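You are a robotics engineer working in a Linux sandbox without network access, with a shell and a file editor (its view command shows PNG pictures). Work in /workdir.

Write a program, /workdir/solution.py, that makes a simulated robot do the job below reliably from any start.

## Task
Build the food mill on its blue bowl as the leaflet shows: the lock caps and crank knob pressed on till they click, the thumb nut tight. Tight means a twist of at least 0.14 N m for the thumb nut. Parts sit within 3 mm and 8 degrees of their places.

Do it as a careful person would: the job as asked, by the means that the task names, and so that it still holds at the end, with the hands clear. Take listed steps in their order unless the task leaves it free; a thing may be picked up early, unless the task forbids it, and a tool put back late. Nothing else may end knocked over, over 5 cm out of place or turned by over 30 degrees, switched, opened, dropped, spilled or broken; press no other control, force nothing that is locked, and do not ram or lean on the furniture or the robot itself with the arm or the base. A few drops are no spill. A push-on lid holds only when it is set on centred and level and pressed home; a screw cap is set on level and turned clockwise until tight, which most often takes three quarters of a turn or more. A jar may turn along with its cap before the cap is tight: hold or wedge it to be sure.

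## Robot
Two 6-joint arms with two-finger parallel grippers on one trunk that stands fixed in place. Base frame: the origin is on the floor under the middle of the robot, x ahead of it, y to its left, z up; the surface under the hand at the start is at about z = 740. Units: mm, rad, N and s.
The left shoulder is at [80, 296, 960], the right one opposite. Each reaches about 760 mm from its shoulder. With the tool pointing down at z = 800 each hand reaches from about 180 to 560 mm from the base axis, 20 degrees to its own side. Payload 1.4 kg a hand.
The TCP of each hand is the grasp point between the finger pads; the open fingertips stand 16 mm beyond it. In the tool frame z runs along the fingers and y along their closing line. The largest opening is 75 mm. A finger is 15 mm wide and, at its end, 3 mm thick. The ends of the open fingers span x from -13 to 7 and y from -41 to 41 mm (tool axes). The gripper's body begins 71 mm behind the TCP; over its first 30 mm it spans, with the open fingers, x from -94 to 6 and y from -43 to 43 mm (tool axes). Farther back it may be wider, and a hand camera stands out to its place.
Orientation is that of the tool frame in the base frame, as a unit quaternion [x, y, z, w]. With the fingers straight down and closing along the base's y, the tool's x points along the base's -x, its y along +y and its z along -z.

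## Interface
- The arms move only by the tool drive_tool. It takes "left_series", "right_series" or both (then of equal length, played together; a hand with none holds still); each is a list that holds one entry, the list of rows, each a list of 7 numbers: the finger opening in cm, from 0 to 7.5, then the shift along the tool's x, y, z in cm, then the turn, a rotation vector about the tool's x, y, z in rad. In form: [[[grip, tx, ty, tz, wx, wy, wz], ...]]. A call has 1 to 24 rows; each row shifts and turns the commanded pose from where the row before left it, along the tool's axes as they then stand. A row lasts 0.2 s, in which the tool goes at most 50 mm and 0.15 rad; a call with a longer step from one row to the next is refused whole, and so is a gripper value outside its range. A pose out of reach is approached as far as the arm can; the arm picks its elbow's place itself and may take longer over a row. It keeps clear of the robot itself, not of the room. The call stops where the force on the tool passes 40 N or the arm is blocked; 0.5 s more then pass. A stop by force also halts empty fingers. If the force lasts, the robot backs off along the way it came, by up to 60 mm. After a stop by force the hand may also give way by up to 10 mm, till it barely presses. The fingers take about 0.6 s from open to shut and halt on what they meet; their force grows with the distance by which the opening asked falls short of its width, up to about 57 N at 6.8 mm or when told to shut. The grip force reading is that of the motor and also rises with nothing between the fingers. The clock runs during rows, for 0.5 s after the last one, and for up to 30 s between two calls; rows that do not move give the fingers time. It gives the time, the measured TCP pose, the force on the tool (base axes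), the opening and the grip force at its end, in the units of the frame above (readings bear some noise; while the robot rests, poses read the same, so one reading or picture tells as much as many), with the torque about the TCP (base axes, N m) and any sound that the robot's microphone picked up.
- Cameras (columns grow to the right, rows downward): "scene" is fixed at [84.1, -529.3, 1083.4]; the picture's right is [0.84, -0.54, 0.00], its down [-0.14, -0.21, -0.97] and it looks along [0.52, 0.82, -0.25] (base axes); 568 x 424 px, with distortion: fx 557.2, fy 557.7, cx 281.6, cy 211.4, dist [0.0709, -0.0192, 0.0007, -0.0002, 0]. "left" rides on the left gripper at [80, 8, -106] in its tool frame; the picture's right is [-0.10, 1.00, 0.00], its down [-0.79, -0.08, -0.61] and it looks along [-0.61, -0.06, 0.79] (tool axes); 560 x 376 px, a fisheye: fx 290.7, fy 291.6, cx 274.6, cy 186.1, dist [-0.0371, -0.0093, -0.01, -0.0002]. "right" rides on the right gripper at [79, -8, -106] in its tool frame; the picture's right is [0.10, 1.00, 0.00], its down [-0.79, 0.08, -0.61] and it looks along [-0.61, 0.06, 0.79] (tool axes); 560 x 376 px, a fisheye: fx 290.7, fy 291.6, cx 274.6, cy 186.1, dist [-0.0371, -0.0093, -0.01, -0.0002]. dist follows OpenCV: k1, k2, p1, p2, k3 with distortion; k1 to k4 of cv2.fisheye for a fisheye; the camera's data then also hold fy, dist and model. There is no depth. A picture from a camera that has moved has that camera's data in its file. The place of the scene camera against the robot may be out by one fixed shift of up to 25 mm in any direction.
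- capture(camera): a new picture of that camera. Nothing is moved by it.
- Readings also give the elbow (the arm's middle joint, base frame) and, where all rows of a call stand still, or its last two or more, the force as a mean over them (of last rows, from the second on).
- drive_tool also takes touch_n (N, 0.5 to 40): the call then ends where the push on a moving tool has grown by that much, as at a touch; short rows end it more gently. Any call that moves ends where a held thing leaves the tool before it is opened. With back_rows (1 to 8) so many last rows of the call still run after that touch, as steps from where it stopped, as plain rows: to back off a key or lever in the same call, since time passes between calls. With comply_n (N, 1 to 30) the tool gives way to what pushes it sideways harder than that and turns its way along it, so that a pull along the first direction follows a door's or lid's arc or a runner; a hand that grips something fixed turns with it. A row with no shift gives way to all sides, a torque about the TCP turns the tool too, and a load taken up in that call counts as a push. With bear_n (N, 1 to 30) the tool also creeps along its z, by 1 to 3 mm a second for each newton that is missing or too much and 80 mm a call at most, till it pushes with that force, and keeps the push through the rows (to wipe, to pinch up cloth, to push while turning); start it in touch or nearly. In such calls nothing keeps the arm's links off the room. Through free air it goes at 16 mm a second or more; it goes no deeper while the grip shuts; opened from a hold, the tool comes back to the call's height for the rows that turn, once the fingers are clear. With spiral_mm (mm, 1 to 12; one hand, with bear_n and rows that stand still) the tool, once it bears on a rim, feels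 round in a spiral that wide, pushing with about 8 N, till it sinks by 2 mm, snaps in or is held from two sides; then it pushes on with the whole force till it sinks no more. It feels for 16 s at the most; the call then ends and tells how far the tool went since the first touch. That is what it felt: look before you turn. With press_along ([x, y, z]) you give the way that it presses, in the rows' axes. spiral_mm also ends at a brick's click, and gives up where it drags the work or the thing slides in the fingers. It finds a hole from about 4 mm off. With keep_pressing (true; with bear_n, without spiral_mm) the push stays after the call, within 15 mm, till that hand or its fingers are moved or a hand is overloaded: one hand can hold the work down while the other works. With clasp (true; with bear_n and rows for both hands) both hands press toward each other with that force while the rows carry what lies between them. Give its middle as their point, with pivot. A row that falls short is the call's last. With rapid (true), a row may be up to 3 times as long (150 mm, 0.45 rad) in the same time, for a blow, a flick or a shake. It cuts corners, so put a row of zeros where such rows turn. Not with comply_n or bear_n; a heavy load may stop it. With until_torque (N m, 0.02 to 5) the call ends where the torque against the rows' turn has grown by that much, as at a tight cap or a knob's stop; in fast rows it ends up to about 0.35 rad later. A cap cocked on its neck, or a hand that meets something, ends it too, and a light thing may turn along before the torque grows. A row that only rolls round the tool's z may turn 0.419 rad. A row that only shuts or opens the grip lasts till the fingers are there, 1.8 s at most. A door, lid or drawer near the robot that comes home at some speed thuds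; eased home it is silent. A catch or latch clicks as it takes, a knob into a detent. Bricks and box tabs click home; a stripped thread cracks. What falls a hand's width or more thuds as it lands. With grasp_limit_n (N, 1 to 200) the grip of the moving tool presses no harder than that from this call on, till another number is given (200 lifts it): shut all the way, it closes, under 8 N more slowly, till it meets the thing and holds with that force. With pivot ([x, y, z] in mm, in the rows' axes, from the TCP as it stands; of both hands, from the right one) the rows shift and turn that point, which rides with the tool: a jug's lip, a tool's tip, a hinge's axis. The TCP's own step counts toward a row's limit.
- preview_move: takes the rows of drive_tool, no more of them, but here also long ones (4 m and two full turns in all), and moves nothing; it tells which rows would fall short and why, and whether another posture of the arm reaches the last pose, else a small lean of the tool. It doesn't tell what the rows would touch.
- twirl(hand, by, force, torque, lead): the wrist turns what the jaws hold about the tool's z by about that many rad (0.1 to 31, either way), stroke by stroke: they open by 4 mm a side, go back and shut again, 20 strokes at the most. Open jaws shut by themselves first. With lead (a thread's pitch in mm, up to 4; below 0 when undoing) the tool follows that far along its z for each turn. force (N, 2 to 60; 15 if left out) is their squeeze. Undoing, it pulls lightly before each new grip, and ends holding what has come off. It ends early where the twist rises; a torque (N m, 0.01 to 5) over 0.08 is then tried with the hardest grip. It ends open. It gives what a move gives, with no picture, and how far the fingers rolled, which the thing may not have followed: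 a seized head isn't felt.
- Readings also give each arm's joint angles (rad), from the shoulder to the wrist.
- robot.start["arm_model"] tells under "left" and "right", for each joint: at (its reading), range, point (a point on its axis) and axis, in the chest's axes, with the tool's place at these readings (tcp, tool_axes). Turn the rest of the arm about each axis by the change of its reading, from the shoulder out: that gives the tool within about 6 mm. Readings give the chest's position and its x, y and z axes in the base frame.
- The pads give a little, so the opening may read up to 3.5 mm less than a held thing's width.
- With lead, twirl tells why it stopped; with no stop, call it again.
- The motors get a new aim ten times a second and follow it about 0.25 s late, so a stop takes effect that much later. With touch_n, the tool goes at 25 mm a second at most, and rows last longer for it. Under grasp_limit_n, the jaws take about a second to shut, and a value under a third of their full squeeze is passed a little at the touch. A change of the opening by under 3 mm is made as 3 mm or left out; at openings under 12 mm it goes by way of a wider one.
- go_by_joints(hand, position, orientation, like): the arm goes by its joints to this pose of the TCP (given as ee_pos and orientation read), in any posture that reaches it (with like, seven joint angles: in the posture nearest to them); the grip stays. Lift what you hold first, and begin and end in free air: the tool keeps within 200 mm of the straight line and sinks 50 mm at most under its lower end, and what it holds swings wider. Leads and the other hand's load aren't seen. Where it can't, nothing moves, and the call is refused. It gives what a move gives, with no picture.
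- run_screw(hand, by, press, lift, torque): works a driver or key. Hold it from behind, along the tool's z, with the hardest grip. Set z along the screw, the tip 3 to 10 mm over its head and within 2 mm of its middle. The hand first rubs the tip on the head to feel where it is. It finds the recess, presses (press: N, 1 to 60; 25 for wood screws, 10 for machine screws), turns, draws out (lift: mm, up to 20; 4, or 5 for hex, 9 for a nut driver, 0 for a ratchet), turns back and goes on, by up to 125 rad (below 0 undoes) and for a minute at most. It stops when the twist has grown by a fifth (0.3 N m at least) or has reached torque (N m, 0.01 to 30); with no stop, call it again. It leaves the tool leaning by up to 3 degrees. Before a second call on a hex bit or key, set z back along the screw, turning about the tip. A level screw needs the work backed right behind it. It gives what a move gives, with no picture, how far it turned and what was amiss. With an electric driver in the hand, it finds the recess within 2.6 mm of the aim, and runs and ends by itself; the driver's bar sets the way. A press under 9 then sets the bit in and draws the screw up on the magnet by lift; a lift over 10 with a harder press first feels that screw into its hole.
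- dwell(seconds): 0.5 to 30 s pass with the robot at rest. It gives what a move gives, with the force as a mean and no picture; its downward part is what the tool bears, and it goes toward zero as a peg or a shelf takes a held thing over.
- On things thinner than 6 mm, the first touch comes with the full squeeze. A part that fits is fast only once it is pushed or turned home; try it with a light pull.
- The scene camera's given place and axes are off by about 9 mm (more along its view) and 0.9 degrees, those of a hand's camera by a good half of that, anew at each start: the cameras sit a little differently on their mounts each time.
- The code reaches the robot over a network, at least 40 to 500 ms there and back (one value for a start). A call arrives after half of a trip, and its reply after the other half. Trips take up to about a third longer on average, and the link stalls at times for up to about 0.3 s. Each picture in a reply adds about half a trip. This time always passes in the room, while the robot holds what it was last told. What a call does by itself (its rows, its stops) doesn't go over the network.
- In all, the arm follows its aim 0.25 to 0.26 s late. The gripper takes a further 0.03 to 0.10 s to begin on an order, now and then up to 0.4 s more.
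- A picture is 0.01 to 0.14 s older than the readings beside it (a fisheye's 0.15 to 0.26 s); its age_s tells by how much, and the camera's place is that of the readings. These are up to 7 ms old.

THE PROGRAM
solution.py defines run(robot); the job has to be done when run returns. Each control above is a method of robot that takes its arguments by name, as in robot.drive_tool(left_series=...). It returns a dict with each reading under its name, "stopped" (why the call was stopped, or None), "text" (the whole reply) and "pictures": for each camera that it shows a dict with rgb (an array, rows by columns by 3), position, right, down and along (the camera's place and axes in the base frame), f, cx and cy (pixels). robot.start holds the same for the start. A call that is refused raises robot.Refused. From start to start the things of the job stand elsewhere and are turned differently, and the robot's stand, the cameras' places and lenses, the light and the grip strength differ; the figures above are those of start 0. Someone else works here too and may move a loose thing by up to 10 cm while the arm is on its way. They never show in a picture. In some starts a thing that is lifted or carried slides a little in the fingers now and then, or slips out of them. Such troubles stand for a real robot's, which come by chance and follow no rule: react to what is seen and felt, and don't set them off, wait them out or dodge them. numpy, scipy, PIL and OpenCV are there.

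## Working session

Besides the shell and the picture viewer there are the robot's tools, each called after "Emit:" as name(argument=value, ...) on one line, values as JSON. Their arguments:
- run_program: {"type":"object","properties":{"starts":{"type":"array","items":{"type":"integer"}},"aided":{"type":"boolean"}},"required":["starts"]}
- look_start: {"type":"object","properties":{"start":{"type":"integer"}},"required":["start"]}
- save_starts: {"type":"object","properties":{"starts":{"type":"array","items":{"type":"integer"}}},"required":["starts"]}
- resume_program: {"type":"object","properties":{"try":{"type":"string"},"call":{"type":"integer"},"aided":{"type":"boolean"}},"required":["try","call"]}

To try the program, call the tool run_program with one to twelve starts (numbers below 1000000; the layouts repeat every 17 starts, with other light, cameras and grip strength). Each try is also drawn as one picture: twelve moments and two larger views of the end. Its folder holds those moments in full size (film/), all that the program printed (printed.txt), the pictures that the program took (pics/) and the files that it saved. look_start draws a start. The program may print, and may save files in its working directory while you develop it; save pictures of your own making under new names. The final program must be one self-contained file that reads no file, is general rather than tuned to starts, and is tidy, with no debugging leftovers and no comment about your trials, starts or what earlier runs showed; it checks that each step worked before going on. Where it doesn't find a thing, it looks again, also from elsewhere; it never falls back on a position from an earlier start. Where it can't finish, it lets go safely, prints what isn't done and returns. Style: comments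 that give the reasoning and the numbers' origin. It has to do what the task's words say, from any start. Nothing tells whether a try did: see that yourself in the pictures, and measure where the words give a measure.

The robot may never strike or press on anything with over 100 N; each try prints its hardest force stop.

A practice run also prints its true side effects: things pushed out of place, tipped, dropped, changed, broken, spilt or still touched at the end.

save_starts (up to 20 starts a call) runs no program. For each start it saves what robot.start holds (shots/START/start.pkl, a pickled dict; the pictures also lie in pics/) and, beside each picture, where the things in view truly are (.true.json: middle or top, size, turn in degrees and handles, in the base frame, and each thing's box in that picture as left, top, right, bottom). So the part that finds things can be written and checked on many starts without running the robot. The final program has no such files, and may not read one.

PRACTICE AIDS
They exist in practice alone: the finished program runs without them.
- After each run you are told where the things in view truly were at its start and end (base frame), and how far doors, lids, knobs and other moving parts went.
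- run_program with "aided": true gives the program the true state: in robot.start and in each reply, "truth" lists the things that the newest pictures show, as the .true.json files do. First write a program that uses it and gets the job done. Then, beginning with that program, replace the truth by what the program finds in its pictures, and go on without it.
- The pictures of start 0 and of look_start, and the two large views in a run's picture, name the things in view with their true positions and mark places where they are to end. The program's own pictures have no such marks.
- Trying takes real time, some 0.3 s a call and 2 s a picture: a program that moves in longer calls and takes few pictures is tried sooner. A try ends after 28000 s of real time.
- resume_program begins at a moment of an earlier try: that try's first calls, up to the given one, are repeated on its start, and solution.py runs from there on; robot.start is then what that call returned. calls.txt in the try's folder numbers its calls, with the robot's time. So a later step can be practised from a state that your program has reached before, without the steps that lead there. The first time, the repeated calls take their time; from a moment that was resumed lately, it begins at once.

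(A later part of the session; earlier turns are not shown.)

```bash
cd /workdir && cat src/c_parts.py src/d_sight.py
```

```text
# ----------------------------------------------------------------------------------------------
# Models of the parts and of the gripper, measured from close pictures. A part's origin is the
# middle of its foot as it stands in the finished mill, with z up along its bore.
# ----------------------------------------------------------------------------------------------

def build_shapes(P):
    p = type('p', (), P)
    ear = lambda s: prism([(s * 62, -p.h_ey), (s * p.h_ex, -p.h_ey), (s * p.h_ex, p.h_ey), (s * 62, p.h_ey)], p.h_ez0, p.h_ez1, seams=(3,))
    return {
        'bowl': Shape(Lathe([(0, 0), (p.b_rf, 0), (p.b_ro, p.b_zm), (p.b_ro, p.b_h), (p.b_ri, p.b_h), (p.b_ri, p.b_zmi), (p.b_rfi, p.b_zf), (0, p.b_zf)])),
        'hopper': Shape(Lathe([(p.h_rl, 0), (p.h_rs, 0), (p.h_rs, p.h_zf0), (p.h_rfl, p.h_zf0), (p.h_rfl, p.h_zf1), (p.h_rn, p.h_zf1), (p.h_R, p.h_z), (p.h_Ri, p.h_z), (p.h_rin, p.h_zin), (p.h_rin, p.h_zl), (p.h_rl, p.h_zl)], soft=(5,)),
                        ear(1), ear(-1), rod(p.h_pr, p.h_ez1, p.h_pz, (p.h_px, 0), (1,)), rod(p.h_pr, p.h_ez1, p.h_pz, (-p.h_px, 0), (1,))),
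        'disc': Shape(Lathe([(0, 0), (p.d_r, 0), (p.d_r, p.d_t), (p.d_rp, p.d_t), (p.d_rp, p.d_h), (0, p.d_h)], soft=(3,))),
        'rotor': Shape(Lathe([(0, 0), (p.r_rh, 0), (p.r_rh, p.r_zh), (p.r_rs, p.r_zh), (p.r_rs, p.r_zs), (p.r_rx, p.r_zs), (p.r_rx, p.r_zx), (p.r_rt, p.r_zx), (p.r_rt, p.r_zt), (0, p.r_zt)], soft=(1, 3, 5, 7))),
        'spring': Shape(tube(p.s_ri, p.s_r, 0, p.s_h)),
        'collar': Shape(tube(p.co_ri, p.co_r, 0, p.co_h)),
        'bridge': Shape(bar(-p.br_l, p.br_l, p.br_w, 0, p.br_h, [(0, p.br_r0), (p.br_x, p.br_r1), (-p.br_x, p.br_r1)])),
        'cap': Shape(rod(p.cap_r, 0, p.cap_h)),
        'crank': Shape(tube(p.c_ri, p.c_rh, 0, p.c_zh), bar(9, p.c_x - 5, p.c_w, 0, p.c_za, seams=(1, 3)), rod(p.c_rb, 0, p.c_za, (p.c_x, 0)), rod(p.c_rp, p.c_za, p.c_zp, (p.c_x, 0), (1,))),
        'nut': Shape(Lathe([(0, 0), (p.n_rn, 0), (p.n_rn, p.n_zn), (p.n_r, p.n_zn), (p.n_r, p.n_h), (0, p.n_h)])),
        'knob': Shape(Lathe([(4.3, 0), (p.k_r, 0), (p.k_r, p.k_h), (0, p.k_h), (0, 21), (4.3, 21)], soft=(5,))),
    }


SIZES = dict(b_rf=49.3, b_zm=33, b_ro=62.7, b_ri=57.3, b_rfi=45, b_zf=8, b_zmi=33.6, b_h=62, h_R=62.5, h_Ri=59, h_z=69, h_rn=42.8, h_zf1=17, h_zf0=14, h_rfl=64, h_rs=41, h_rin=39, h_zin=13.3, h_rl=33, h_zl=3, h_ex=85, h_ey=13, h_ez0=65, h_ez1=70, h_px=73.3, h_pr=3.7, h_pz=92,
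             r_rh=10.3, r_zh=34, r_rs=5.4, r_zs=77, r_rx=4.5, r_zx=87, r_rt=3, r_zt=99, d_r=38, d_t=2, d_rp=5.7, d_h=28.5, c_rh=11.2, c_zh=10, c_w=6.6, c_za=6, c_x=48, c_rb=8.5, c_rp=3.8, c_zp=25.5, c_ri=4.5,
             br_l=84, br_w=11, br_h=10, br_r0=5.9, br_r1=4.1, br_x=73.3, n_rn=7.4, n_zn=12.8, n_r=13.3, n_h=21.5, cap_r=8.3, cap_h=16.5, co_ri=6, co_r=11, co_h=10, s_ri=6, s_r=7.7, s_h=20, k_r=11, k_h=31.5)
SHAPES = build_shapes(SIZES)

# A finger in the tool's frame, from its inner face outward. Sections: (z, back x, thickness).
FINGER_FRONT = 6.5
FINGER_SECTIONS = [(16, -5.7, 2.65), (-10.3, -30, 7.1), (-40, -62, 19.3), (-56, -94, 26)]


def finger_shape(side):
    corners = [[(x, side * y, z) for x in (FINGER_FRONT, back) for y in (0, thick)]
               for z, back, thick in FINGER_SECTIONS]
    # Grown by 1 mm, so that no edge is looked for right beside the finger's own.
    return Shape(*(Hull(a + b, grow=1.0) for a, b in zip(corners, corners[1:])))


def finger_cloud(side):
    """Points along a finger's four long edges, 3 mm apart near its tip."""
    z = -np.concatenate([np.arange(-16, 10, 3), np.arange(10, 57, 5.75)])
    depth, back, thick = np.array(FINGER_SECTIONS).T
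    back, thick = np.interp(-z, -depth, back), np.interp(-z, -depth, thick)
    return np.vstack([np.column_stack([back + (FINGER_FRONT - back) * k, side * y, z])
                      for k in (0, 0.5, 1) for y in (0 * z, thick)])


FINGERS = {side: finger_shape(side) for side in (1, -1)}
FINGER_CLOUDS = {side: finger_cloud(side) for side in (1, -1)}
PALM = Shape(Hull(list(itertools.product((-94, 7), (-50, 50), (-56, -100))), grow=1.0))
PALM_CLOUD = np.array([(x, y, -58) for x in np.linspace(-94, 7, 9) for y in np.linspace(-45, 45, 9)])
# Balls (centres, radius) about the camera with its rod, and about the motor and the wrist.
HAND_BALLS = [(np.array([(80, -10, -106), (80, 10, -106), (90, 0, -120), (45, 0, -115)]), 24.0),
              (np.array([(-43, 0, -105), (-43, 0, -140), (-43, 0, -175)]), 45.0)]


def gripper_shapes(T, opening):
    return [(FINGERS[s], T @ shift(y=s * opening / 2)) for s in (1, -1)] + [(PALM, T)]


def gripper_cloud(opening):
    return np.vstack([FINGER_CLOUDS[s] + (0, s * opening / 2, 0) for s in (1, -1)] + [PALM_CLOUD])


class FingerOutline:
    """The open fingers' outline as their own camera sees it: the outer edge, the tip, and the
    inner face's back edge."""

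    middle, radius = np.array([0.0, 0.0, -10.0]), 45.0

    def __init__(self, opening):
        self.half = opening / 2

    def edges(self, eye, gap):
        outer = [(FINGER_FRONT, 2.95, 14), (FINGER_FRONT, 7.1, -10.3), (FINGER_FRONT, 22.2, -47)]
        inner = [(-8.6, 0, 13), (-13.4, 0, 8), (-19.7, 0, 0), (-25.8, 0, -10), (-32.2, 0, -20)]
        tip = [(FINGER_FRONT, 0.8, 16), (FINGER_FRONT, 2.0, 16)]
        found = []
        for line, step in ((outer, 2.0), (inner, 2.0), (tip, 0.4)):
            for side in (1, -1):
                X = (np.array(line) + (0, self.half, 0)) * (1, side, 1)
                found += [sample_line(a, b, step) for a, b in zip(X, X[1:])]
        return np.vstack([e[0] for e in found]), np.vstack([e[1] for e in found])

    def hides(self, X, eye):
        return np.zeros(len(X), bool)


# ----------------------------------------------------------------------------------------------
# Seeing. A thing's pose is measured by laying its model's edges over those of a picture.
# ----------------------------------------------------------------------------------------------

class View:
    """One picture of a hand's fisheye, with the states that both arms had when it was taken."""

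    BINS = 8                        # edge directions told apart in the coarse search

    def __init__(self, picture, hand, states):
        self.hand, self.states = hand, states
        self.rgb = picture['rgb']
        self.focal = np.array([picture['f'], picture['fy']])
        self.centre = np.array([picture['cx'], picture['cy']])
        self.k = np.array(picture['dist'])
        self.size = np.array(self.rgb.shape[1::-1])
        # The lens blurs light, not grey values: edges lie unbiased only in the squared picture.
        self.light = cv2.GaussianBlur((self.rgb.astype(np.float32) / 255) ** 2, (0, 0), 0.6)
        steps = norm(np.diff(self.light[20:200:3, 120:440], axis=1))
        self.grain = float(np.median(steps / (self.light[20:200:3, 121:440].mean(2) + 0.02)))
        self.strength = None

    def pixel(self, x):
        """Pixels of points in the camera's frame (OpenCV's fisheye model)."""
        r = np.maximum(np.hypot(x[..., 0], x[..., 1]), 1e-9)
        angle = np.arctan2(r, x[..., 2])
        return x[..., :2] * (angle * self.stretch(angle) / r)[..., None] * self.focal + self.centre

    def stretch(self, angle):
        t, k = np.minimum(angle, 1.25) ** 2, self.k
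        return 1 + t * (k[0] + t * (k[1] + t * (k[2] + t * k[3])))

    def ray(self, uv):
        m = (np.asarray(uv, float) - self.centre) / self.focal
        r = angle = np.maximum(norm(m), 1e-9)
        for _ in range(8):
            angle = r / self.stretch(angle)
        return np.concatenate([m * (np.sin(angle) / r)[..., None], np.cos(angle)[..., None]], -1)

    def inside(self, uv):
        """Within the frame and short of the fisheye's dark rim."""
        return ((uv > 4) & (uv < self.size - 5)).all(-1) & (norm(uv - self.centre) < 268)

    def sample(self, image, uv):
        """Interpolated values at an array (rows, columns, 2) of pixels."""
        return cv2.remap(image, uv.astype(np.float32), None, cv2.INTER_LINEAR, borderMode=cv2.BORDER_REPLICATE)

    def linearise(self, T, X):
        """Pixels of a thing's points X, and their change with a twist in the thing's frame."""
        x = apply(T, X)
        uv = self.pixel(x)
        slide = np.stack([self.pixel(x + 0.01 * T[:3, i]) - uv for i in range(3)], -1) / 0.01
        return uv, np.concatenate([slide, np.cross(X[:, None], slide)], -1)

    def edge_score(self, uv, normals):
        """Mean edge strength (0 to 1) across the normals, for many placings uv of some points."""
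        if self.strength is None:
            smooth = cv2.GaussianBlur(np.log(self.light + 0.02), (0, 0), 1.0)
            gx, gy = cv2.Sobel(smooth, -1, 1, 0, scale=1 / 8), cv2.Sobel(smooth, -1, 0, 1, scale=1 / 8)
            xx, xy, yy = (gx * gx).sum(2), (gx * gy).sum(2), (gy * gy).sum(2)
            a = np.arange(self.BINS) * math.pi / self.BINS
            g = np.sqrt(np.maximum([c * c * xx + 2 * c * s * xy + s * s * yy
                                    for c, s in zip(np.cos(a).tolist(), np.sin(a).tolist())], 0))
            g = np.maximum(g - np.roll(g, self.BINS // 2, 0) - 0.3 * self.grain, 0)
            self.strength = g / (g + 0.12)
        bins = np.round(np.arctan2(normals[:, 1], normals[:, 0]) * self.BINS / math.pi).astype(int) % self.BINS
        uv = np.clip(uv + 0.5, 0, self.size - 1).astype(int)
        return self.strength[bins, uv[..., 1], uv[..., 0]].mean(-1)

    def nearest_edges(self, uv, normals, reach):
        """For each point, how far along its normal the likeliest edge lies, and its weight."""
        steps = np.arange(-reach - 1, reach + 1.01, 0.5)
        across = uv[:, None] + steps[None, :, None] * normals[:, None]
        along = (normals[:, ::-1] * (1.1, -1.1))[:, None]
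        profile = sum(self.sample(self.light, across + k * along) for k in (-1, 0, 1)) / 3
        slope, level = norm(profile[:, 2:] - profile[:, :-2]), profile[:, 1:-1].mean(2) + 0.02
        peak = (slope[:, 1:-1] >= slope[:, :-2]) & (slope[:, 1:-1] > slope[:, 2:])
        merit = peak * np.sqrt(slope / level)[:, 1:-1] * np.exp(-0.5 * (steps[2:-2] / (0.6 * reach)) ** 2)
        i, j = np.arange(len(uv)), merit.argmax(1) + 1
        a, b, c = slope[i, j - 1], slope[i, j], slope[i, j + 1]
        offset = steps[1:-1][j] + 0.25 * (a - c) / np.minimum(a - 2 * b + c, -1e-9)
        weight = np.clip((b / level[i, j] - 1.3 * self.grain - 0.01) / (0.08 + self.grain), 0, 1)
        weight *= merit.max(1) > 0
        return np.where(weight > 0, offset, 0), weight


class Fit:
    """A shape laid over a picture. 'pose' is in the camera's frame; 'screens' lists the shapes
    that may hide it, with their poses in that frame."""

    def __init__(self, view, shape, pose, screens):
        self.view, self.shape, self.pose, self.screens = view, shape, pose, screens
        self.match = self.seen = 0.0
        self.information, self.pull = np.zeros((6, 6)), np.zeros(6)
        self.trace()

    def trace(self):
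        """Lists the edge points that the camera should see, about 3 pixels apart."""
        view, T = self.view, self.pose
        eye = inv(T)[:3, 3]
        self.scale = norm(eye - self.shape.middle) / view.focal[0]          # mm a pixel
        X, tangents = self.shape.edges(eye, max(3 * self.scale, self.shape.radius / 22))
        own = np.flatnonzero(~self.shape.hides(X, eye))
        keep = own[view.inside(view.pixel(apply(T, X[own])))]
        for shape, pose in self.screens:
            into = inv(pose)
            keep = keep[~shape.hides(apply(into @ T, X[keep]), into[:3, 3])]
        self.X, self.tangents, self.seen = X[keep], tangents[keep], len(keep) / max(len(own), 1)

    def project(self):
        uv, J = self.view.linearise(self.pose, self.X)
        along = unit(np.einsum('nij,nj->ni', J[..., :3], self.tangents))
        return uv, along[:, ::-1] * (1, -1), J

    def search(self, spread):
        """Moves to the best overlap within three deviations: first over a grid of shifts in
        the picture, then over random draws of all the other freedoms."""
        uv, normals, J = (a[::len(self.X) // 120 + 1] for a in self.project())
        to_pixels = J.mean(0)
        wander = to_pixels @ spread @ to_pixels.T + 0.01 * np.eye(2)
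        gain = spread @ to_pixels.T @ np.linalg.inv(wander)
        far = np.minimum(3.2 * np.sqrt(np.diag(wander)), 90)
        stride = max(1.2, math.sqrt(far.prod()) / 40)
        grid = np.stack(np.meshgrid(*(np.arange(-(f // stride), f // stride + 1) * stride for f in far)), -1)
        twists = grid.reshape(-1, 2) @ gain.T
        values, vectors = np.linalg.eigh(spread - gain @ wander @ gain.T + gain @ gain.T)
        root = vectors * np.sqrt(np.maximum(values, 0))
        firmness = np.linalg.inv(spread)
        rng = np.random.default_rng(0)
        for shrink in (1.2, 0.6, 0.3, 0.0):
            placed = uv + (twists @ J.reshape(-1, 6).T).reshape(len(twists), -1, 2)
            score = self.view.edge_score(placed, normals) - 0.006 * (twists @ firmness * twists).sum(1)
            best = twists[np.argsort(-score)[:6]]
            twists = np.vstack([best, np.repeat(best, 80, 0) + shrink * rng.normal(size=(80 * len(best), 6)) @ root.T])
        self.pose = self.pose @ pose_of(best[0])
        self.trace()

    def refine(self, spread):
        """Fits the pose to the edges, given its covariance beforehand. 'match' becomes the
        share of the model's edge points that lie on an edge of the picture."""
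        if len(self.X) < 10:
            return self
        start, firmness = self.pose, np.linalg.inv(spread)
        _, normals, J = self.project()
        J = np.einsum('ni,nij->nj', normals, J)
        unsure = math.sqrt((J @ spread * J).sum(1).mean())
        if unsure > 1.3:
            self.search(spread)
        for reach in (3.5, 2.5, 2.0, 2.0) if unsure > 0.7 else (2.5, 2.0):
            if len(self.X) < 10:
                return self
            uv, normals, J = self.project()
            J = np.einsum('ni,nij->nj', normals, J)
            offset, weight = self.view.nearest_edges(uv, normals, reach)
            # Two edges side by side blur into one, which lies between them.
            apart = uv[:, None] - uv
            sideways = np.abs((apart * normals[:, None]).sum(2))
            twins = ((norm(apart) < 4) & (sideways > 0.9) & (sideways < 2.8)
                     & (np.abs(normals @ normals.T) > 0.9)).any(1)
            before, step = twist_of(inv(start) @ self.pose), np.zeros(6)
            for _ in range(4):
                miss = J @ step - offset
                w = weight * np.where(twins, 0.3, 1) / (1 + (miss / (reach / 4)) ** 2) / 0.45 ** 2
                self.information = J.T @ (J * w[:, None])
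                step = np.linalg.solve(self.information + firmness, J.T @ (w * offset) - firmness @ before)
            miss = J @ step - offset
            self.pose, self.pull = self.pose @ pose_of(step), J.T @ (w * miss)
            self.match = float((np.minimum(2 * weight, 1) * (np.abs(miss) < np.where(twins, 1.4, 0.9))).mean())
            if reach > 2:
                self.trace()
        return self

    def floor(self):
        """Covariance of what no number of points averages out (blur, shading, the model's own
        errors): 0.15 pixel sideways, and 0.2 pixel on the thing's size and turn."""
        sight = self.shape.middle - inv(self.pose)[:3, 3]
        share = 0.2 * self.scale / self.shape.radius
        F = np.diag([(0.15 * self.scale) ** 2] * 3 + [(1.5 * share) ** 2] * 3)
        F[:3, :3] += share ** 2 * np.outer(sight, sight)
        A = adjoint(shift(*self.shape.middle))
        return A @ F @ A.T
```

```bash
cd /workdir && cat src/e_kin.py src/f_belief.py src/g_hand.py
```

```text
# ----------------------------------------------------------------------------------------------
# The arm's kinematics, and a model of how its true pose differs from its readings.
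# ----------------------------------------------------------------------------------------------

JOINTS = [0, 1, 3, 4, 5, 6]         # the third of the seven readings belongs to no joint


class Chain:
    """One arm. Its errors are 6 joint offsets, 4 bendings under weight, 3 link lengths and the
    shift (3) and tilt (2) of its foot. Their spreads are set to cover the 2 to 6 degrees and
    few millimetres that the robot's description gives."""

    SPREAD = np.array([0.6 * DEG] + [1.8 * DEG] * 5 + [0.15 * DEG, 0.2 * DEG, 0.5 * DEG, 1.0 * DEG]
                      + [1.5] * 3 + [5.0, 3.0, 3.0] + [0.5 * DEG, 0.8 * DEG])
    MASS = [1.3, 1.0, 0.4, 0.4, 0.7]        # rough kg of the links; only their ratio matters

    def __init__(self, model, chest):
        self.zero = np.array(model['at'])[JOINTS]
        self.limits = np.array(model['range'])[JOINTS]
        self.points = np.array(model['point'])[JOINTS] + chest
        self.axes = unit(np.array(model['axis'])[JOINTS])
        u, _, vt = np.linalg.svd(np.array(model['tool_axes']).T)
        self.tool = frame(u @ vt, np.array(model['tcp']) + chest)
        self.foot = self.points[0]

    def forward(self, q):
        """The tool's pose, and a point on each joint's axis with the axis."""
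        R, t = EYE3, np.zeros(3)
        points, axes = np.empty((6, 3)), np.empty((6, 3))
        for i in range(6):
            points[i], axes[i] = R @ self.points[i] + t, R @ self.axes[i]
            R = R @ rot(self.axes[i] * (q[i] - self.zero[i]))
            t = points[i] - R @ self.points[i]
        return frame(R, t) @ self.tool, points, axes

    def pose(self, q):
        return self.forward(q)[0]

    def solve(self, T, q):
        """Joint angles near q that give the pose T, or None if it is out of reach."""
        q = np.array(q, float)
        lever = 200.0               # weighs a turn against a shift
        for _ in range(30):
            now, points, axes = self.forward(q)
            miss = np.concatenate([T[:3, 3] - now[:3, 3], lever * turn_of(T[:3, :3] @ now[:3, :3].T)])
            if miss @ miss < 1e-4:
                return q
            J = np.vstack([cross(axes.T, (now[:3, 3] - points).T), lever * axes.T])
            step = np.linalg.solve(J.T @ J + 4 * np.eye(6), J.T @ miss)
            q += step * min(1.0, 0.5 / np.abs(step).max())
        return None

    def guess(self, T):
        """A posture with the elbow up that points at T, for 'solve' to start from."""
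        heading = math.atan2(T[1, 3] - self.foot[1], T[0, 3] - self.foot[0])
        local = rot_z(-heading) @ T[:3, :3]
        pitch = math.atan2(local[0, 2], -local[2, 2])
        roll = yaw_of(rot_y(pitch) @ local @ np.diag([-1.0, 1.0, -1.0]))
        return np.array([-heading, 0.8, 1.2, float(np.clip(1.1 - pitch, -1.2, 1.4)), math.pi / 2, roll])

    def room(self, q):
        """Least distance of the joints from their limits."""
        return -1.0 if q is None else np.minimum(q - self.limits[:, 0], self.limits[:, 1] - q).min()

    def correction(self, q, errors):
        """The motion that takes the tool as read to the tool as it is, and how that varies
        with the errors (as twists in the base frame)."""
        read, points, axes = self.forward(q)
        weights = [(points[1] + points[2]) / 2, (points[2] + points[3]) / 2, points[4], points[5],
                   apply(read, (-40, 0, -100))]
        load = np.array([sum(axes[i] @ cross(weights[k] - points[i], -9.81e-3 * self.MASS[k] * UP)
                             for k in range(i - 1, 5)) for i in range(1, 5)])
        bent = q + errors[:6]
        bent[1:5] += errors[6:10] * load
        true, points, axes = self.forward(bent)
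        links = unit(points[2:5] - points[1:4])
        true[:3, 3] += errors[10:13] @ links
        foot = shift(*(self.foot + errors[13:16])) @ frame(rot((*errors[16:], 0))) @ shift(*-self.foot)
        J = np.zeros((6, 18))
        J[:3, :6], J[3:, :6] = cross(points.T, axes.T), axes.T
        J[:, 6:10] = J[:, 1:5] * load
        J[:3, 10:13] = links.T
        J[:, 13:] = adjoint(shift(*self.foot))[:, :5]
        return foot @ true @ inv(read), J


# ----------------------------------------------------------------------------------------------
# The estimate: one Kalman filter over the arms' errors, the cameras' mounts and every part's
# pose. Each picture of a part thus also calibrates the arm that took it.
# ----------------------------------------------------------------------------------------------

class Belief:
    def __init__(self):
        self.nodes, self.P = [], np.zeros((0, 0))

    def add(self, node, spread):
        """Gives the node its slots in the state."""
        n = len(self.P)
        node.slots = np.arange(n, n + len(spread))
        self.P = np.pad(self.P, (0, len(spread)))
        self.P[node.slots, node.slots] = np.square(spread)
        self.nodes.append(node)

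    def between(self, a, b, states=None):
        """Pose of b in a's frame (None is the base frame), and how a twist of it in its own
        frame varies with the state."""
        Ta, Ja = (np.eye(4), 0) if a is None else a.locate(len(self.P), states)
        Tb, Jb = b.locate(len(self.P), states)
        return inv(Ta) @ Tb, adjoint(inv(Tb)) @ (Jb - Ja)

    def spread(self, a, b, states=None):
        G = self.between(a, b, states)[1]
        return G @ self.P @ G.T

    def update(self, a, b, pose, information, pull=np.zeros(6), states=None):
        """Takes in that b lies at 'pose' in a's frame: an iterated Kalman step on the cost
        e'He/2 + pull'e of the twist e from that pose."""
        moved = np.zeros(len(self.P))
        for _ in range(4):
            now, G = self.between(a, b, states)
            PG = self.P @ G.T
            gain = PG @ np.linalg.inv(np.eye(6) + information @ G @ PG)
            step = -gain @ (information @ (twist_of(inv(pose) @ now) - G @ moved) + pull) - moved
            moved += step
            for node in self.nodes:
                node.nudge(step[node.slots])
            if norm(G @ step * (1, 1, 1, 100, 100, 100)) < 1:
                break
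        self.P -= gain @ information @ PG.T
        self.P = (self.P + self.P.T) / 2

    def assume(self, a, b, pose, spread, about=np.eye(4)):
        """Takes in what contact implies. The spread is given in the frame 'about' (within b's);
        an endless one leaves that freedom open."""
        A = adjoint(inv(about)) / np.asarray(spread, float)[:, None]
        self.update(a, b, pose, A.T @ A)

    def loosen(self, thing, spread, about=None):
        """Admits that a thing may have moved; 'about' is the frame (in the base) of the spread."""
        A = np.eye(6) if about is None else adjoint(inv(thing.pose) @ about)
        self.P[np.ix_(thing.slots, thing.slots)] += A @ np.diag(np.square(spread)) @ A.T

    def put(self, thing, parent, pose, spread):
        """Starts a thing's estimate afresh, at a pose in the base frame."""
        thing.parent, thing.known = parent, True
        thing.local = pose if parent is None else inv(parent.pose) @ pose
        self.P[thing.slots] = self.P[:, thing.slots] = 0
        self.P[thing.slots, thing.slots] = np.square(spread)

    def attach(self, thing, parent):
        """From now on the thing moves with the parent (a hand, a part, or None)."""
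        thing.local, G = self.between(parent, thing)
        thing.parent = parent
        self.P[thing.slots] = G @ self.P
        self.P[:, thing.slots] = self.P @ G.T


class Thing:
    """A rigid thing whose pose is kept in the frame of what carries it."""

    def __init__(self, belief, name, shape, spread=np.ones(6), parent=None, local=None):
        self.name, self.shape, self.parent, self.known = name, shape, parent, local is not None
        self.local = np.eye(4) if local is None else local
        belief.add(self, spread)

    def nudge(self, twist):
        self.local = self.local @ pose_of(twist)

    def locate(self, n, states):
        T, J = (np.eye(4), np.zeros((6, n))) if self.parent is None else self.parent.locate(n, states)
        T = T @ self.local
        J[:, self.slots] = adjoint(T)
        return T, J

    def pose_at(self, states):
        return self.local if self.parent is None else self.parent.pose_at(states) @ self.local

    @property
    def pose(self):
        return self.pose_at(None)


class Tool:
    """A gripper's true frame: its reading, corrected by the arm's errors and by a small 'slack'
    for what those don't explain, which fades as the arm moves on."""

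    SLACK = spreads(0.45, 0.1)

    def __init__(self, belief, chain):
        self.belief, self.chain = belief, chain
        self.errors, self.slack_at = np.zeros(24), np.zeros(6)
        self.state, self.cache = None, (None, None)
        belief.add(self, np.concatenate([chain.SPREAD, self.SLACK]))

    def nudge(self, step):
        self.errors, self.cache = self.errors + step, (None, None)

    def fade_slack(self, q):
        keep, slots, P = math.exp(-norm(q - self.slack_at) / 0.5), self.slots[18:], self.belief.P
        P[slots] *= keep
        P[:, slots] *= keep
        P[slots, slots] += (1 - keep ** 2) * self.SLACK ** 2
        self.nudge(np.concatenate([np.zeros(18), (keep - 1) * self.errors[18:]]))
        self.slack_at = q

    def corrected(self, states):
        state = self.state if states is None else states[self]
        if self.cache[0] is not state:
            fix, J = self.chain.correction(state.q, self.errors[:18])
            T = fix @ state.read @ pose_of(self.errors[18:])
            self.cache = state, (T, np.hstack([J, adjoint(T)]))
        return self.cache[1]

    def locate(self, n, states):
        J = np.zeros((6, n))
        T, J[:, self.slots] = self.corrected(states)
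        return T, J

    def pose_at(self, states):
        return self.corrected(states)[0]

    @property
    def pose(self):
        return self.pose_at(None)

    def joints_for(self, T, near=None):
        """The joint readings at which the tool truly has the pose T, or None."""
        q = self.chain.solve(T, self.chain.guess(T) if near is None else near)
        for _ in range(2):
            if q is not None:
                fix = self.chain.correction(q, self.errors[:18])[0]
                q = self.chain.solve(inv(fix) @ T @ inv(pose_of(self.errors[18:])), q)
        return q


# ----------------------------------------------------------------------------------------------
# Moving. Poses given to a hand are true poses; it works out the readings that belong to them.
# ----------------------------------------------------------------------------------------------

class Setback(Exception):
    """A step didn't go as planned; the text says what was seen or felt."""


class Reading:
    def __init__(self, read, q, opening):
        self.read, self.q, self.opening = read, q, opening


def camera_pose(picture):
    u, _, vt = np.linalg.svd(np.array([picture['right'], picture['down'], picture['along']]).T)
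    return frame(u @ vt, picture['position'])


def aimed(heading, pitch):
    """The tool pointing down, then leaned forward by pitch and turned to the heading. The
    fingers close across the heading, and the camera is behind them."""
    return rot_z(heading) @ rot_y(-pitch) @ np.diag([-1.0, 1.0, -1.0])


def raised(T, by):
    return shift(z=by) @ T


class Hand(Tool):
    ROW_MM, ROW_RAD = 36.0, 0.12    # safely under a row's limits of 50 mm and 0.15 rad
    # At rest in free air, friction keeps each joint within about this much of its aim.
    LAG = np.array([0.3, 0.7, 0.8, 1.0, 0.9, 1.0]) * DEG

    # N m per rad of each joint, measured by pushing on the table.
    STIFFNESS = np.array([220, 450, 300, 25, 20, 15])

    def __init__(self, cell, side):
        start = cell.robot.start
        super().__init__(cell.belief, Chain(start['arm_model'][side], np.array(start['chest position'])))
        self.cell, self.side, self.load = cell, side, None
        self.take_in(start)
        self.aim, self.grip = self.state.q, self.state.opening
        self.given_mount = inv(self.state.read) @ camera_pose(start['pictures'][side])
        # "A good half" of 9 mm and 0.9 degrees, more along the view.
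        self.camera = Thing(cell.belief, 'camera', None, spreads((3.2, 3.2, 6.0), 0.4), self, self.given_mount)

    def take_in(self, reply):
        key = self.side + '_'
        if key + 'ee_pos' in reply:
            self.set_reading(frame(quaternion_matrix(reply[key + 'orientation']), reply[key + 'ee_pos']),
                             np.array(reply[key + 'joint angles'])[JOINTS], reply[key + 'opening'])
            self.force = np.array(reply.get(key + 'mean force', reply[key + 'wrist_force']))
            self.torque = np.array(reply[key + 'torque'])

    def set_reading(self, read, near, opening):
        q = self.chain.solve(read, near)
        self.state = Reading(read, near if q is None else q, opening)

    def heading_to(self, point):
        return math.atan2(point[1] - self.chain.foot[1], point[0] - self.chain.foot[0])

    def reach(self, T, near=None, room=3 * DEG):
        """Joint readings for the pose, if they are clear of the limits."""
        q = self.joints_for(T, near)
        return q if self.chain.room(q) > room else None

    def divide(self, q0, q1, pace=1.0):
        """Postures from q0 (left out) to q1 that lie at most a row apart."""
        n = 1
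        while True:
            path = [q0 + (q1 - q0) * (i / n) for i in range(n + 1)]
            poses = [self.chain.pose(q) for q in path]
            steps = np.array([twist_of(inv(a) @ b) for a, b in zip(poses, poses[1:])])
            longest = max(norm(steps[:, :3]).max() / self.ROW_MM, norm(steps[:, 3:]).max() / self.ROW_RAD) / pace
            if longest <= 1:
                return path[1:]
            n = max(n + 1, math.ceil(n * longest))

    def series(self, path):
        grip = float(np.clip(self.grip, 0, 75)) / 10
        poses = [self.chain.pose(q) for q in [self.aim, *path]]
        return {self.side + '_series': [[[grip] + (twist_of(inv(a) @ b) * (0.1, 0.1, 0.1, 1, 1, 1)).round(6).tolist()
                                         for a, b in zip(poses, poses[1:])]]}

    def allowed(self, path):
        """Whether the robot finds the path clear of its own stand and other arm."""
        some = path[::-math.ceil(len(path) / 24)][::-1]
        return 'every row' in self.cell.robot.preview_move(**self.series(some))['text']

    def drive(self, path, wait=0, **options):
        """Moves the aim through the postures, then stands for 'wait' rows, in which the
        joints creep closer to it. Gives the reply; a stop leaves the aim where the arm is."""
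        path = list(path)
        path += [path[-1] if path else self.aim] * wait
        for chunk in np.array_split(np.array(path), math.ceil(len(path) / 24)):
            reply = self.cell.call('drive_tool', **self.series(chunk), **options)
            self.aim = chunk[-1]
            self.halted = reply['stopped'] or ('out of reach' in reply['text'] and 'out of reach')
            if self.halted or 'bear_n' in options or 'comply_n' in options:
                self.aim = self.state.q
                break
        return reply

    def follow(self, path, wait=2):
        """A move through free air, which nothing should stop."""
        self.drive(path, wait)
        if self.halted:
            raise Setback(f'the {self.side} arm was stopped: {self.halted}')
        if wait > 1:
            self.aim = self.state.q + np.clip(self.aim - self.state.q, -self.LAG, self.LAG)

    def straight(self, T, step, start=None):
        """Postures along the straight line to T, the last one at T."""
        q = self.state.q if start is None else start
        T0 = self.chain.correction(q, self.errors[:18])[0] @ self.chain.pose(q) @ pose_of(self.errors[18:])
        turn, way = turn_of(T0[:3, :3].T @ T[:3, :3]), T[:3, 3] - T0[:3, 3]
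        n = max(1, math.ceil(max(norm(way) / step, norm(turn) / (0.8 * self.ROW_RAD))))
        path = []
        for i in range(1, n + 1):
            q = self.reach(frame(T0[:3, :3] @ rot(turn * i / n), T0[:3, 3] + way * i / n), q, 0.3 * DEG)
            if q is None:
                raise Setback(f'a pose is out of the {self.side} arm\'s reach')
            path.append(q)
        return path

    def keeping_lag(self, path):
        """The aims for a short path: joints that go on keep their lead, so nothing jumps."""
        return [q + self.aim - self.state.q for q in path]

    def line(self, T, step=20.0, wait=2):
        self.follow(self.keeping_lag(self.straight(T, step)), wait)

    def miss(self, T, point=(0, 0, 0)):
        """How far a point of the tool's frame is from where the pose T would have it."""
        return apply(T, point) - apply(self.pose, point)

    def settle(self, T, point=(0, 0, 0), within=0.7, tries=5):
        """Corrects for friction until the point is there. A joint that breaks loose overshoots,
        so only part of the error is asked for each time."""
        for _ in range(tries):
            miss = self.miss(T, point)
            askew = norm(turn_of(T[:3, :3] @ self.pose[:3, :3].T))
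            if norm(miss[:2]) < within and abs(miss[2]) < 1.5 * within and askew < 1.0 * DEG:
                return True
            goal = self.straight(T, 1e3)[-1]
            self.follow(self.divide(self.aim, self.aim + 0.7 * (goal - self.state.q)))
        return False

    def pushing(self, q, force, point=(0, 0, 10)):
        """The aim with which the soft joints, held at q, exert a force at a point of the tool."""
        T, points, axes = self.chain.forward(q)
        return q + (np.cross((apply(T, point) - points) / 1000, force) * axes).sum(1) / self.STIFFNESS

    def set_grip(self, opening, **options):
        self.grip = opening
        return self.drive([], 1, **options)

    def photograph(self):
        picture = self.cell.call('capture', camera=self.side)['pictures'][self.side]
        # The camera's place is given with more digits than the tool's.
        self.set_reading(camera_pose(picture) @ inv(self.given_mount), self.state.q, self.state.opening)
        return View(picture, self, {hand: hand.state for hand in self.cell.hands})
```

```bash
cd /workdir && cat src/h_cell.py src/j_carry.py
```

```text
# ----------------------------------------------------------------------------------------------
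# The work cell: both hands, the parts, and what must be kept clear of.
# ----------------------------------------------------------------------------------------------

PARTS = ['bowl', 'hopper', 'disc', 'rotor', 'spring', 'collar', 'bridge', 'cap', 'cap', 'crank', 'nut', 'knob']


class Cell:
    def __init__(self, robot):
        self.robot, self.belief = robot, Belief()
        self.left, self.right = self.hands = Hand(self, 'left'), Hand(self, 'right')
        self.parts = [Thing(self.belief, name, SHAPES[name]) for name in PARTS]
        self.clutter = []           # (shape, pose) of other things on the table
        self.wall = 600.0

    def call(self, control, **arguments):
        reply = getattr(self.robot, control)(**arguments)
        for hand in self.hands:
            hand.take_in(reply)
        return reply

    def part(self, name):
        return next(p for p in self.parts if p.name == name)

    # ---- measuring

    def screens(self, view, but=()):
        """All shapes that may hide something, in the camera's frame."""
        into = inv(view.hand.camera.pose_at(view.states))
        found = [(p.shape, into @ p.pose_at(view.states)) for p in self.parts if p.known and p not in but]
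        for hand, state in view.states.items():
            found += gripper_shapes(into @ hand.pose_at(view.states), state.opening)
        return found

    def take_fit(self, view, node, fit):
        blunt = np.linalg.inv(np.eye(6) + fit.information @ fit.floor())
        self.belief.update(view.hand.camera, node, fit.pose, blunt @ fit.information, blunt @ fit.pull, view.states)

    def fit(self, view, node, shape, screens):
        pose, G = self.belief.between(view.hand.camera, node, view.states)
        fit = Fit(view, shape, pose, screens)
        return fit.refine(G @ self.belief.P @ G.T + fit.floor())

    def measure_fingers(self, view):
        fit = self.fit(view, view.hand, FingerOutline(view.states[view.hand].opening), [])
        if fit.match > 0.6:
            self.take_fit(view, view.hand, fit)
        return fit

    def measure(self, view, things):
        """Fits the things in turn and takes in the good fits; gives all the fits."""
        for hand, state in view.states.items():
            hand.fade_slack(state.q)
        fits = {}
        for thing in things:
            fit = fits[thing] = self.fit(view, thing, thing.shape, self.screens(view, [thing]))
            fit.good = fit.match > 0.4 and fit.seen > 0.25
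            if fit.good:
                self.take_fit(view, thing, fit)
        return fits

    def look(self, hand, first=()):
        """Takes a picture and measures the named things, after the large ones nearby."""
        view = hand.photograph()
        eye = hand.camera.pose
        near = [p for p in self.parts if p.known and p not in first and p.shape.radius > 30
                and norm(p.pose[:3, 3] - eye[:3, 3]) < 400 and angle_between(p.pose[:3, 3] - eye[:3, 3], eye[:3, 2]) < 55 * DEG]
        view.fits = self.measure(view, near + list(first))
        return view

    # ---- keeping clear

    def obstacles(self, but=()):
        """Shapes that stand in the way, with the inverse of their poses."""
        found = [(p.shape, p.pose) for p in self.parts if p.known and p not in but and not isinstance(p.parent, Hand)]
        return [(shape, inv(pose)) for shape, pose in found + self.clutter]

    def clearance(self, T, opening, obstacles, load=None, enough=25.0, table=True):
        """Least distance of a gripper at T, and of the points 'load' in its frame, from the room."""
        cloud = gripper_cloud(opening) if load is None else np.vstack([gripper_cloud(opening), load])
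        least = enough
        for points, radius in [(cloud, 0.0)] + HAND_BALLS:
            X = apply(T, points)
            least = min(least, self.wall - X[:, 1].max() - radius)
            if table or radius:
                least = min(least, X[:, 2].min() - TABLE - radius)
            centre = X.mean(0)
            size = norm(X - centre).max() + radius
            for shape, into in obstacles:
                if norm(apply(into, centre) - shape.middle) < size + shape.radius + least:
                    least = min(least, shape.clearance(apply(into, X), least + radius) - radius)
        return least

    def load_points(self, hand):
        return None if hand.load is None else apply(hand.load.local, hand.load.shape.points)

    def travel(self, hand, T, grip=None, wait=2):
        """Goes to T: directly by the joints if that is clear, else over the lowest clear height."""
        goal = hand.reach(T)
        if goal is None:
            raise Setback(f'a pose is out of the {hand.side} arm\'s reach')
        obstacles, load, start = self.obstacles(), self.load_points(hand), hand.pose
        opening = max(hand.state.opening, grip or 0)
        ends = [self.clearance(P, opening, obstacles, load) for P in (start, T)]
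        best = None
        for height in (0, 790, 820, 850, 880, 910, 940, 970):
            stations = [hand.state.q] + [self.above(hand, P, height) for P in (start, T) if P[2, 3] < height - 5] + [goal]
            if any(q is None for q in stations):
                continue
            path = [q for a, b in zip(stations, stations[1:]) for q in hand.divide(a, b)]
            spare = 25.0
            for q in path[:-1]:
                P = hand.chain.correction(q, hand.errors[:18])[0] @ hand.chain.pose(q)
                # Under way the joints trail by up to 15 mm; near the ends, the ends' room must do.
                wanted = min([18.0] + [end - 2 + 0.15 * norm(P[:3, 3] - E[:3, 3]) for end, E in zip(ends, (start, T))])
                spare = min(spare, self.clearance(P, opening, obstacles, load) - wanted)
                if best is not None and spare < best[0]:
                    break
            if (best is None or spare > best[0]) and hand.allowed(path):
                best = spare, stations
                if spare >= 0:
                    break
        if best is None or best[0] < -12:
            raise Setback(f'no clear way for the {hand.side} arm')
        stations = [hand.aim] + best[1][1:]
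        if grip is not None:
            hand.grip = grip
        hand.follow([q for a, b in zip(stations, stations[1:]) for q in hand.divide(a, b)], wait)

    def above(self, hand, T, height):
        """A posture over T at that height, drawn in toward the arm's foot as far as its reach asks."""
        inward = unit((hand.chain.foot - T[:3, 3]) * (1, 1, 0))
        for back in (0, 25, 50, 80, 120):
            q = hand.reach(shift(*(inward * back + UP * (height - T[2, 3]))) @ T)
            if q is not None:
                return q
        return None

    def go_see(self, hand, point, distance, pitch, grip=None, heading=None):
        """Brings the point into the free part of the picture, 22 degrees off the tool's z, with
        the tool leaned as near to 'pitch' as reach and room allow."""
        heading = hand.heading_to(point) if heading is None else heading
        obstacles, load = self.obstacles(), self.load_points(hand)
        options = itertools.product((0, 8, -8, 16, 24, 32, 40, 50), (0, 15, -15, 30, -30), (0, 40, 80))
        for lean, aside, farther in sorted(options, key=lambda o: abs(o[0]) + 0.8 * abs(o[1]) + 0.4 * o[2]):
            R = aimed(heading + aside * DEG, pitch + lean * DEG)
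            sight = R @ rot_y(-22 * DEG) @ UP
            T = frame(R, point - (distance + farther) * sight - R @ hand.camera.local[:3, 3])
            q = hand.reach(T)
            if q is not None and self.clearance(T, grip or hand.grip, obstacles, load) > 20 and hand.allowed([q]):
                return self.travel(hand, T, grip)
        raise Setback(f'the {hand.side} arm finds no place to look from')


# ----------------------------------------------------------------------------------------------
# Taking a part up and putting it down.
# ----------------------------------------------------------------------------------------------

FREE = math.inf
ROUND = [i * 15 * DEG for i in range(24)]
# The turns about its axis that leave a part the same for the fingers.
TURNS = {'hopper': [0, math.pi], 'bridge': [0, math.pi], 'crank': [0]}
# Width between the fingers, height of the fingertips over the foot, and top of the gripped wall.
PINCH = {'disc': (11, 11, 28), 'rotor': (11, 52, 77), 'spring': (15, 7, 20), 'collar': (22, 2, 10),
         'bridge': (22, 2, 10), 'cap': (16.5, 5, 16.5), 'crank': (22.5, 2, 10), 'nut': (26.5, 11, 21.5),
         'knob': (22, 14, 31.5)}


class Hold:
    """A way to hold a part: the tool's pose in the part's frame."""

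    def __init__(self, tool, width, cost, slant=np.zeros(3)):
        self.tool, self.width, self.cost = tool, width, cost
        self.slant = slant          # sideways part of the way in, for each mm of its height

    def turned(self, turn):
        R = rot_z(turn)
        return Hold(frame(R) @ self.tool, self.width, self.cost, R @ self.slant)

    def at(self, pose, back=0.0):
        """The tool's pose for a part's pose, drawn back along the way in."""
        return raised(pose @ shift(*self.slant * back) @ self.tool, back)


def pinch(pitch, tips, top):
    """The tool's pose for gripping an upright wall on the z axis. The fingers' lowest corner is
    at the height 'tips', and the middle of the pads meets the middle of the wall they cover."""
    R = aimed(0, pitch)
    z = tips - min((R @ (x, 0, 16))[2] for x in (FINGER_FRONT, FINGER_SECTIONS[0][1]))
    covered = min(top - tips, 24)
    pad = R @ (-0.15 * covered, 0, 16 - covered / 2)
    return frame(R, (-pad[0], 0, z))


def lies(pose):
    return abs(pose[2, 2]) < 0.7


def lying(name):
    """Pose of a round part on its side, foot toward -x, with its middle over the origin."""
    return frame(rot_y(math.pi / 2), (-SHAPES[name].height / 2, 0, SHAPES[name].spread))


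def holds_for(name, pose):
    if lies(pose):
        # Taken with the tool leaned back, it stands upright once the tool leans forward.
        width, along = 2 * SHAPES[name].spread, 0.1 * SHAPES[name].height
        return [Hold(inv(lying(name)) @ frame(rot_z(heading), (along, 0, 0)) @ pinch(p * DEG, 2, width), width, cost)
                for p, cost in ((-30, 0), (-22, 1), (-14, 2), (0, 3), (12, 2), (22, 1), (35, 2)) for heading in (0, math.pi)]
    # Leaned by 22 degrees, a finger is symmetric about the vertical and needs the least room.
    pitches = [(p * DEG, abs(p - 22) / 8) for p in (22, 30, 12, 38, 46, 0)]
    if name == 'hopper':
        # By the wall, which leans out by 21 degrees and is 57 mm from the axis 14 mm under the rim.
        found = []
        for bearing, side, (pitch, cost) in itertools.product(range(45, 136, 15), (1, -1), pitches[:4]):
            wall = frame(rot_z((bearing - 90 * side) * DEG)) @ frame(rot_x(-side * 21 * DEG), (0, side * 55.7, 55))
            found.append(Hold(wall @ pinch(pitch, -12, 14), 3.5, cost + abs(bearing - 90) / 45,
                              wall[:3, 2] / wall[2, 2] - UP))
        return found
    width, tips, top = PINCH[name]
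    bearings = (0, 20, -20, 180, 160, 200) if name == 'crank' else (0,)
    return [Hold(frame(rot_z(b * DEG)) @ pinch(pitch, tips, top), width, cost + abs(wrap(b, 180)) / 20)
            for pitch, cost in pitches for b in bearings]


class Porter:
    """Plans holds and carries them out."""

    def __init__(self, cell):
        self.cell, self.belief = cell, cell.belief

    # ---- planning

    def strain(self, hand, hold, pose, obstacles, spare, back):
        """How awkward it is to hold a part at that pose with the fingers 'spare' mm open, and to
        come or go by 'back' mm; endless if it can't be done."""
        T = hold.at(pose)
        q = hand.reach(T)
        if q is None:
            return FREE
        room = min(hand.chain.room(q), hand.chain.room(hand.reach(hold.at(pose, back), q)))
        if room < 0:
            return FREE
        gap = min(self.cell.clearance(hold.at(pose, b), hold.width + spare, obstacles, enough=12, table=False)
                  for b in (0, 12, 30))
        if gap < 1.5:
            return FREE
        return 0.5 * (12 - gap) + 0.4 * max(0, 12 - room / DEG) + abs(q[5]) + abs(q[4] - math.pi / 2)

    def easiest(self, hand, hold, name, poses, obstacles, spare, back):
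        """The least strain over the poses and the part's turns: (strain, turned hold, pose)."""
        best = FREE, None, None
        for pose, turn in itertools.product(poses, [0] if lies(poses[0]) else TURNS.get(name, ROUND)):
            option = hold.turned(turn)
            T = option.at(pose)
            aside = abs(wrap(yaw_of(T @ frame(rot_z(math.pi / 2))) - math.pi / 2 - hand.heading_to(T[:3, 3])))
            if aside < 110 * DEG and aside < best[0]:
                strain = self.strain(hand, option, pose, obstacles, spare, back)
                if strain < best[0]:
                    best = strain, option, pose
        return best

    def plan(self, hand, part, start, goals, rise):
        """The easiest way from the start pose to one of the goals: (cost, hold at the start,
        the part's pose at the goal for that same hold), or None."""
        others = self.cell.obstacles([part])
        best = None
        for hold in sorted(holds_for(part.name, start), key=lambda h: h.cost):
            if best and hold.cost > best[0]:
                break
            there, taken, _ = self.easiest(hand, hold, part.name, [start], others + [(part.shape, inv(start))], 20, 45)
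            if there == FREE:
                continue
            here, given, goal = self.easiest(hand, hold, part.name, goals, others, 8, rise)
            if here < FREE and (best is None or hold.cost + there + here < best[0]):
                best = hold.cost + there + here, taken, given.at(goal) @ inv(taken.tool)
        return best

    def free_spots(self, part):
        """Places on the table that both arms reach, with room for the part and the fingers."""
        others = self.cell.obstacles([part])
        spots = []
        for x, y in itertools.product(range(320, 481, 20), range(-60, 181, 20)):
            column = np.array([(x, y, TABLE + z) for z in (3, 15, 30, 60)], float)
            gap = min(shape.clearance(apply(into, column), 150) for shape, into in others) - part.shape.spread
            if gap > 12:
                spots.append((math.hypot(x - 390, y - 70) / 30 + max(0, 45 - gap) / 4, x, y))
        return [shift(x, y, TABLE) for _, x, y in sorted(spots)]

    # ---- doing

    def pick(self, hand, part, hold):
        cell = self.cell
        span = min(hold.width + 24, 75)
        cell.travel(hand, hold.at(part.pose, 45), max(span, 45))
        if not cell.look(hand, [part]).fits[part].good:
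            raise Setback(f'the {part.name} is not where it was seen')
        hand.grip = span
        hand.line(hold.at(part.pose, 14))
        cell.look(hand, [part])
        hand.line(hold.at(part.pose, 1), step=8)
        hand.settle(hold.at(part.pose), (0, 0, 12), within=1.0)
        print('  pick miss', hand.miss(hold.at(part.pose)))
        hand.set_grip(0, grasp_limit_n=200)
        hand.drive([], 1)
        print('  opening', hand.state.opening, 'width', hold.width)
        self.belief.attach(part, hand)
        hand.load = part
        # The pads centre the part and square it up; along them it stays where it was.
        self.belief.loosen(part, spreads((0.4, 2, 0.4), (3, 1, 3)), hand.pose @ shift(z=10))
        self.belief.assume(hand, part, inv(hold.tool), spreads((FREE, 0.3, FREE), (1, FREE, 1)), hold.tool @ shift(z=10))
        hand.line(raised(hand.pose, 35))
        self.belief.loosen(part, spreads(0.3, 1), hand.pose @ shift(z=10))
        before = part.local
        view = cell.look(hand, [part])
        print('  in hand', view.fits[part].match, view.fits[part].seen, twist_of(inv(before) @ part.local) / spreads(1, 1))

    def tool_for(self, hand, pose):
        """The tool's pose that gives the held part this pose."""
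        return pose @ inv(hand.load.local)

    def release(self, hand, parent, spare=10, back=40):
        part = hand.load
        hand.aim = hand.state.q
        self.belief.attach(part, parent)
        hand.load = None
        hand.set_grip(hand.state.opening + spare)
        hand.drive([], 1)
        hand.line(raised(hand.pose, back))

    def set_down(self, hand, pose):
        part = hand.load
        self.cell.travel(hand, self.tool_for(hand, raised(pose, 30)))
        self.cell.look(hand, [part])
        hand.line(self.tool_for(hand, raised(pose, 5)))
        hand.settle(self.tool_for(hand, raised(pose, 4)), within=1.5)
        hand.drive(hand.keeping_lag(hand.straight(self.tool_for(hand, raised(pose, -1.5)), 3)), 1)
        print('  set down at', part.pose[:3, 3], tilt_of(part.pose) / DEG)
        self.release(hand, None)
        self.belief.loosen(part, spreads(1.5, 2))
        self.belief.assume(None, part, pose, spreads((FREE, FREE, 0.15), (0.1, 0.1, FREE)), frame(pose[:3, :3].T))
        self.cell.look(hand, [part])

    def park(self, hand):
        side = 1 if hand is self.cell.left else -1
        self.cell.travel(hand, frame(aimed(0, 10 * DEG), (330, side * 310, 930)), wait=0)

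    def fetch(self, part, goals, rise):
        """Gets the part into the left hand, held so that it can go to one of the goals."""
        left, right = self.cell.hands
        plan = self.plan(left, part, part.pose, goals, rise)
        if plan is None or plan[0] > 22:
            self.bring_near(part, goals, rise)
            plan = self.plan(left, part, part.pose, goals, rise)
        print(part.name, 'plan', round(plan[0], 1), 'pitch', math.acos(-plan[1].tool[2, 2]) / DEG)
        self.pick(left, part, plan[1])
        return plan[2]

    def bring_near(self, part, goals, rise):
        left, right = self.cell.hands
        for spot in self.free_spots(part)[:6]:
            yaws = ROUND[::2] if part.name in TURNS or lies(part.pose) else [0]
            rest = lying(part.name) if lies(part.pose) else shift(*-part.shape.middle[:2])
            poses = [spot @ frame(rot_z(a)) @ rest for a in yaws]
            poses = [p for p in poses if (self.plan(left, part, p, goals, rise) or [FREE])[0] < 22]
            if not poses:
                continue
            plans = [(self.plan(hand, part, part.pose, poses, 35), hand) for hand in (left, right)]
            plans = [p for p in plans if p[0]]
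            if plans:
                (cost, hold, pose), hand = min(plans, key=lambda p: p[0][0])
                print(part.name, 'ferry', hand.side, round(cost, 1), 'pitch', math.acos(-hold.tool[2, 2]) / DEG, pose[:3, 3])
                if hand is right:
                    self.park(left)
                self.pick(hand, part, hold)
                self.set_down(hand, pose)
                if hand is right:
                    self.park(right)
                return
        raise Setback(f'neither arm can bring the {part.name} near')
```

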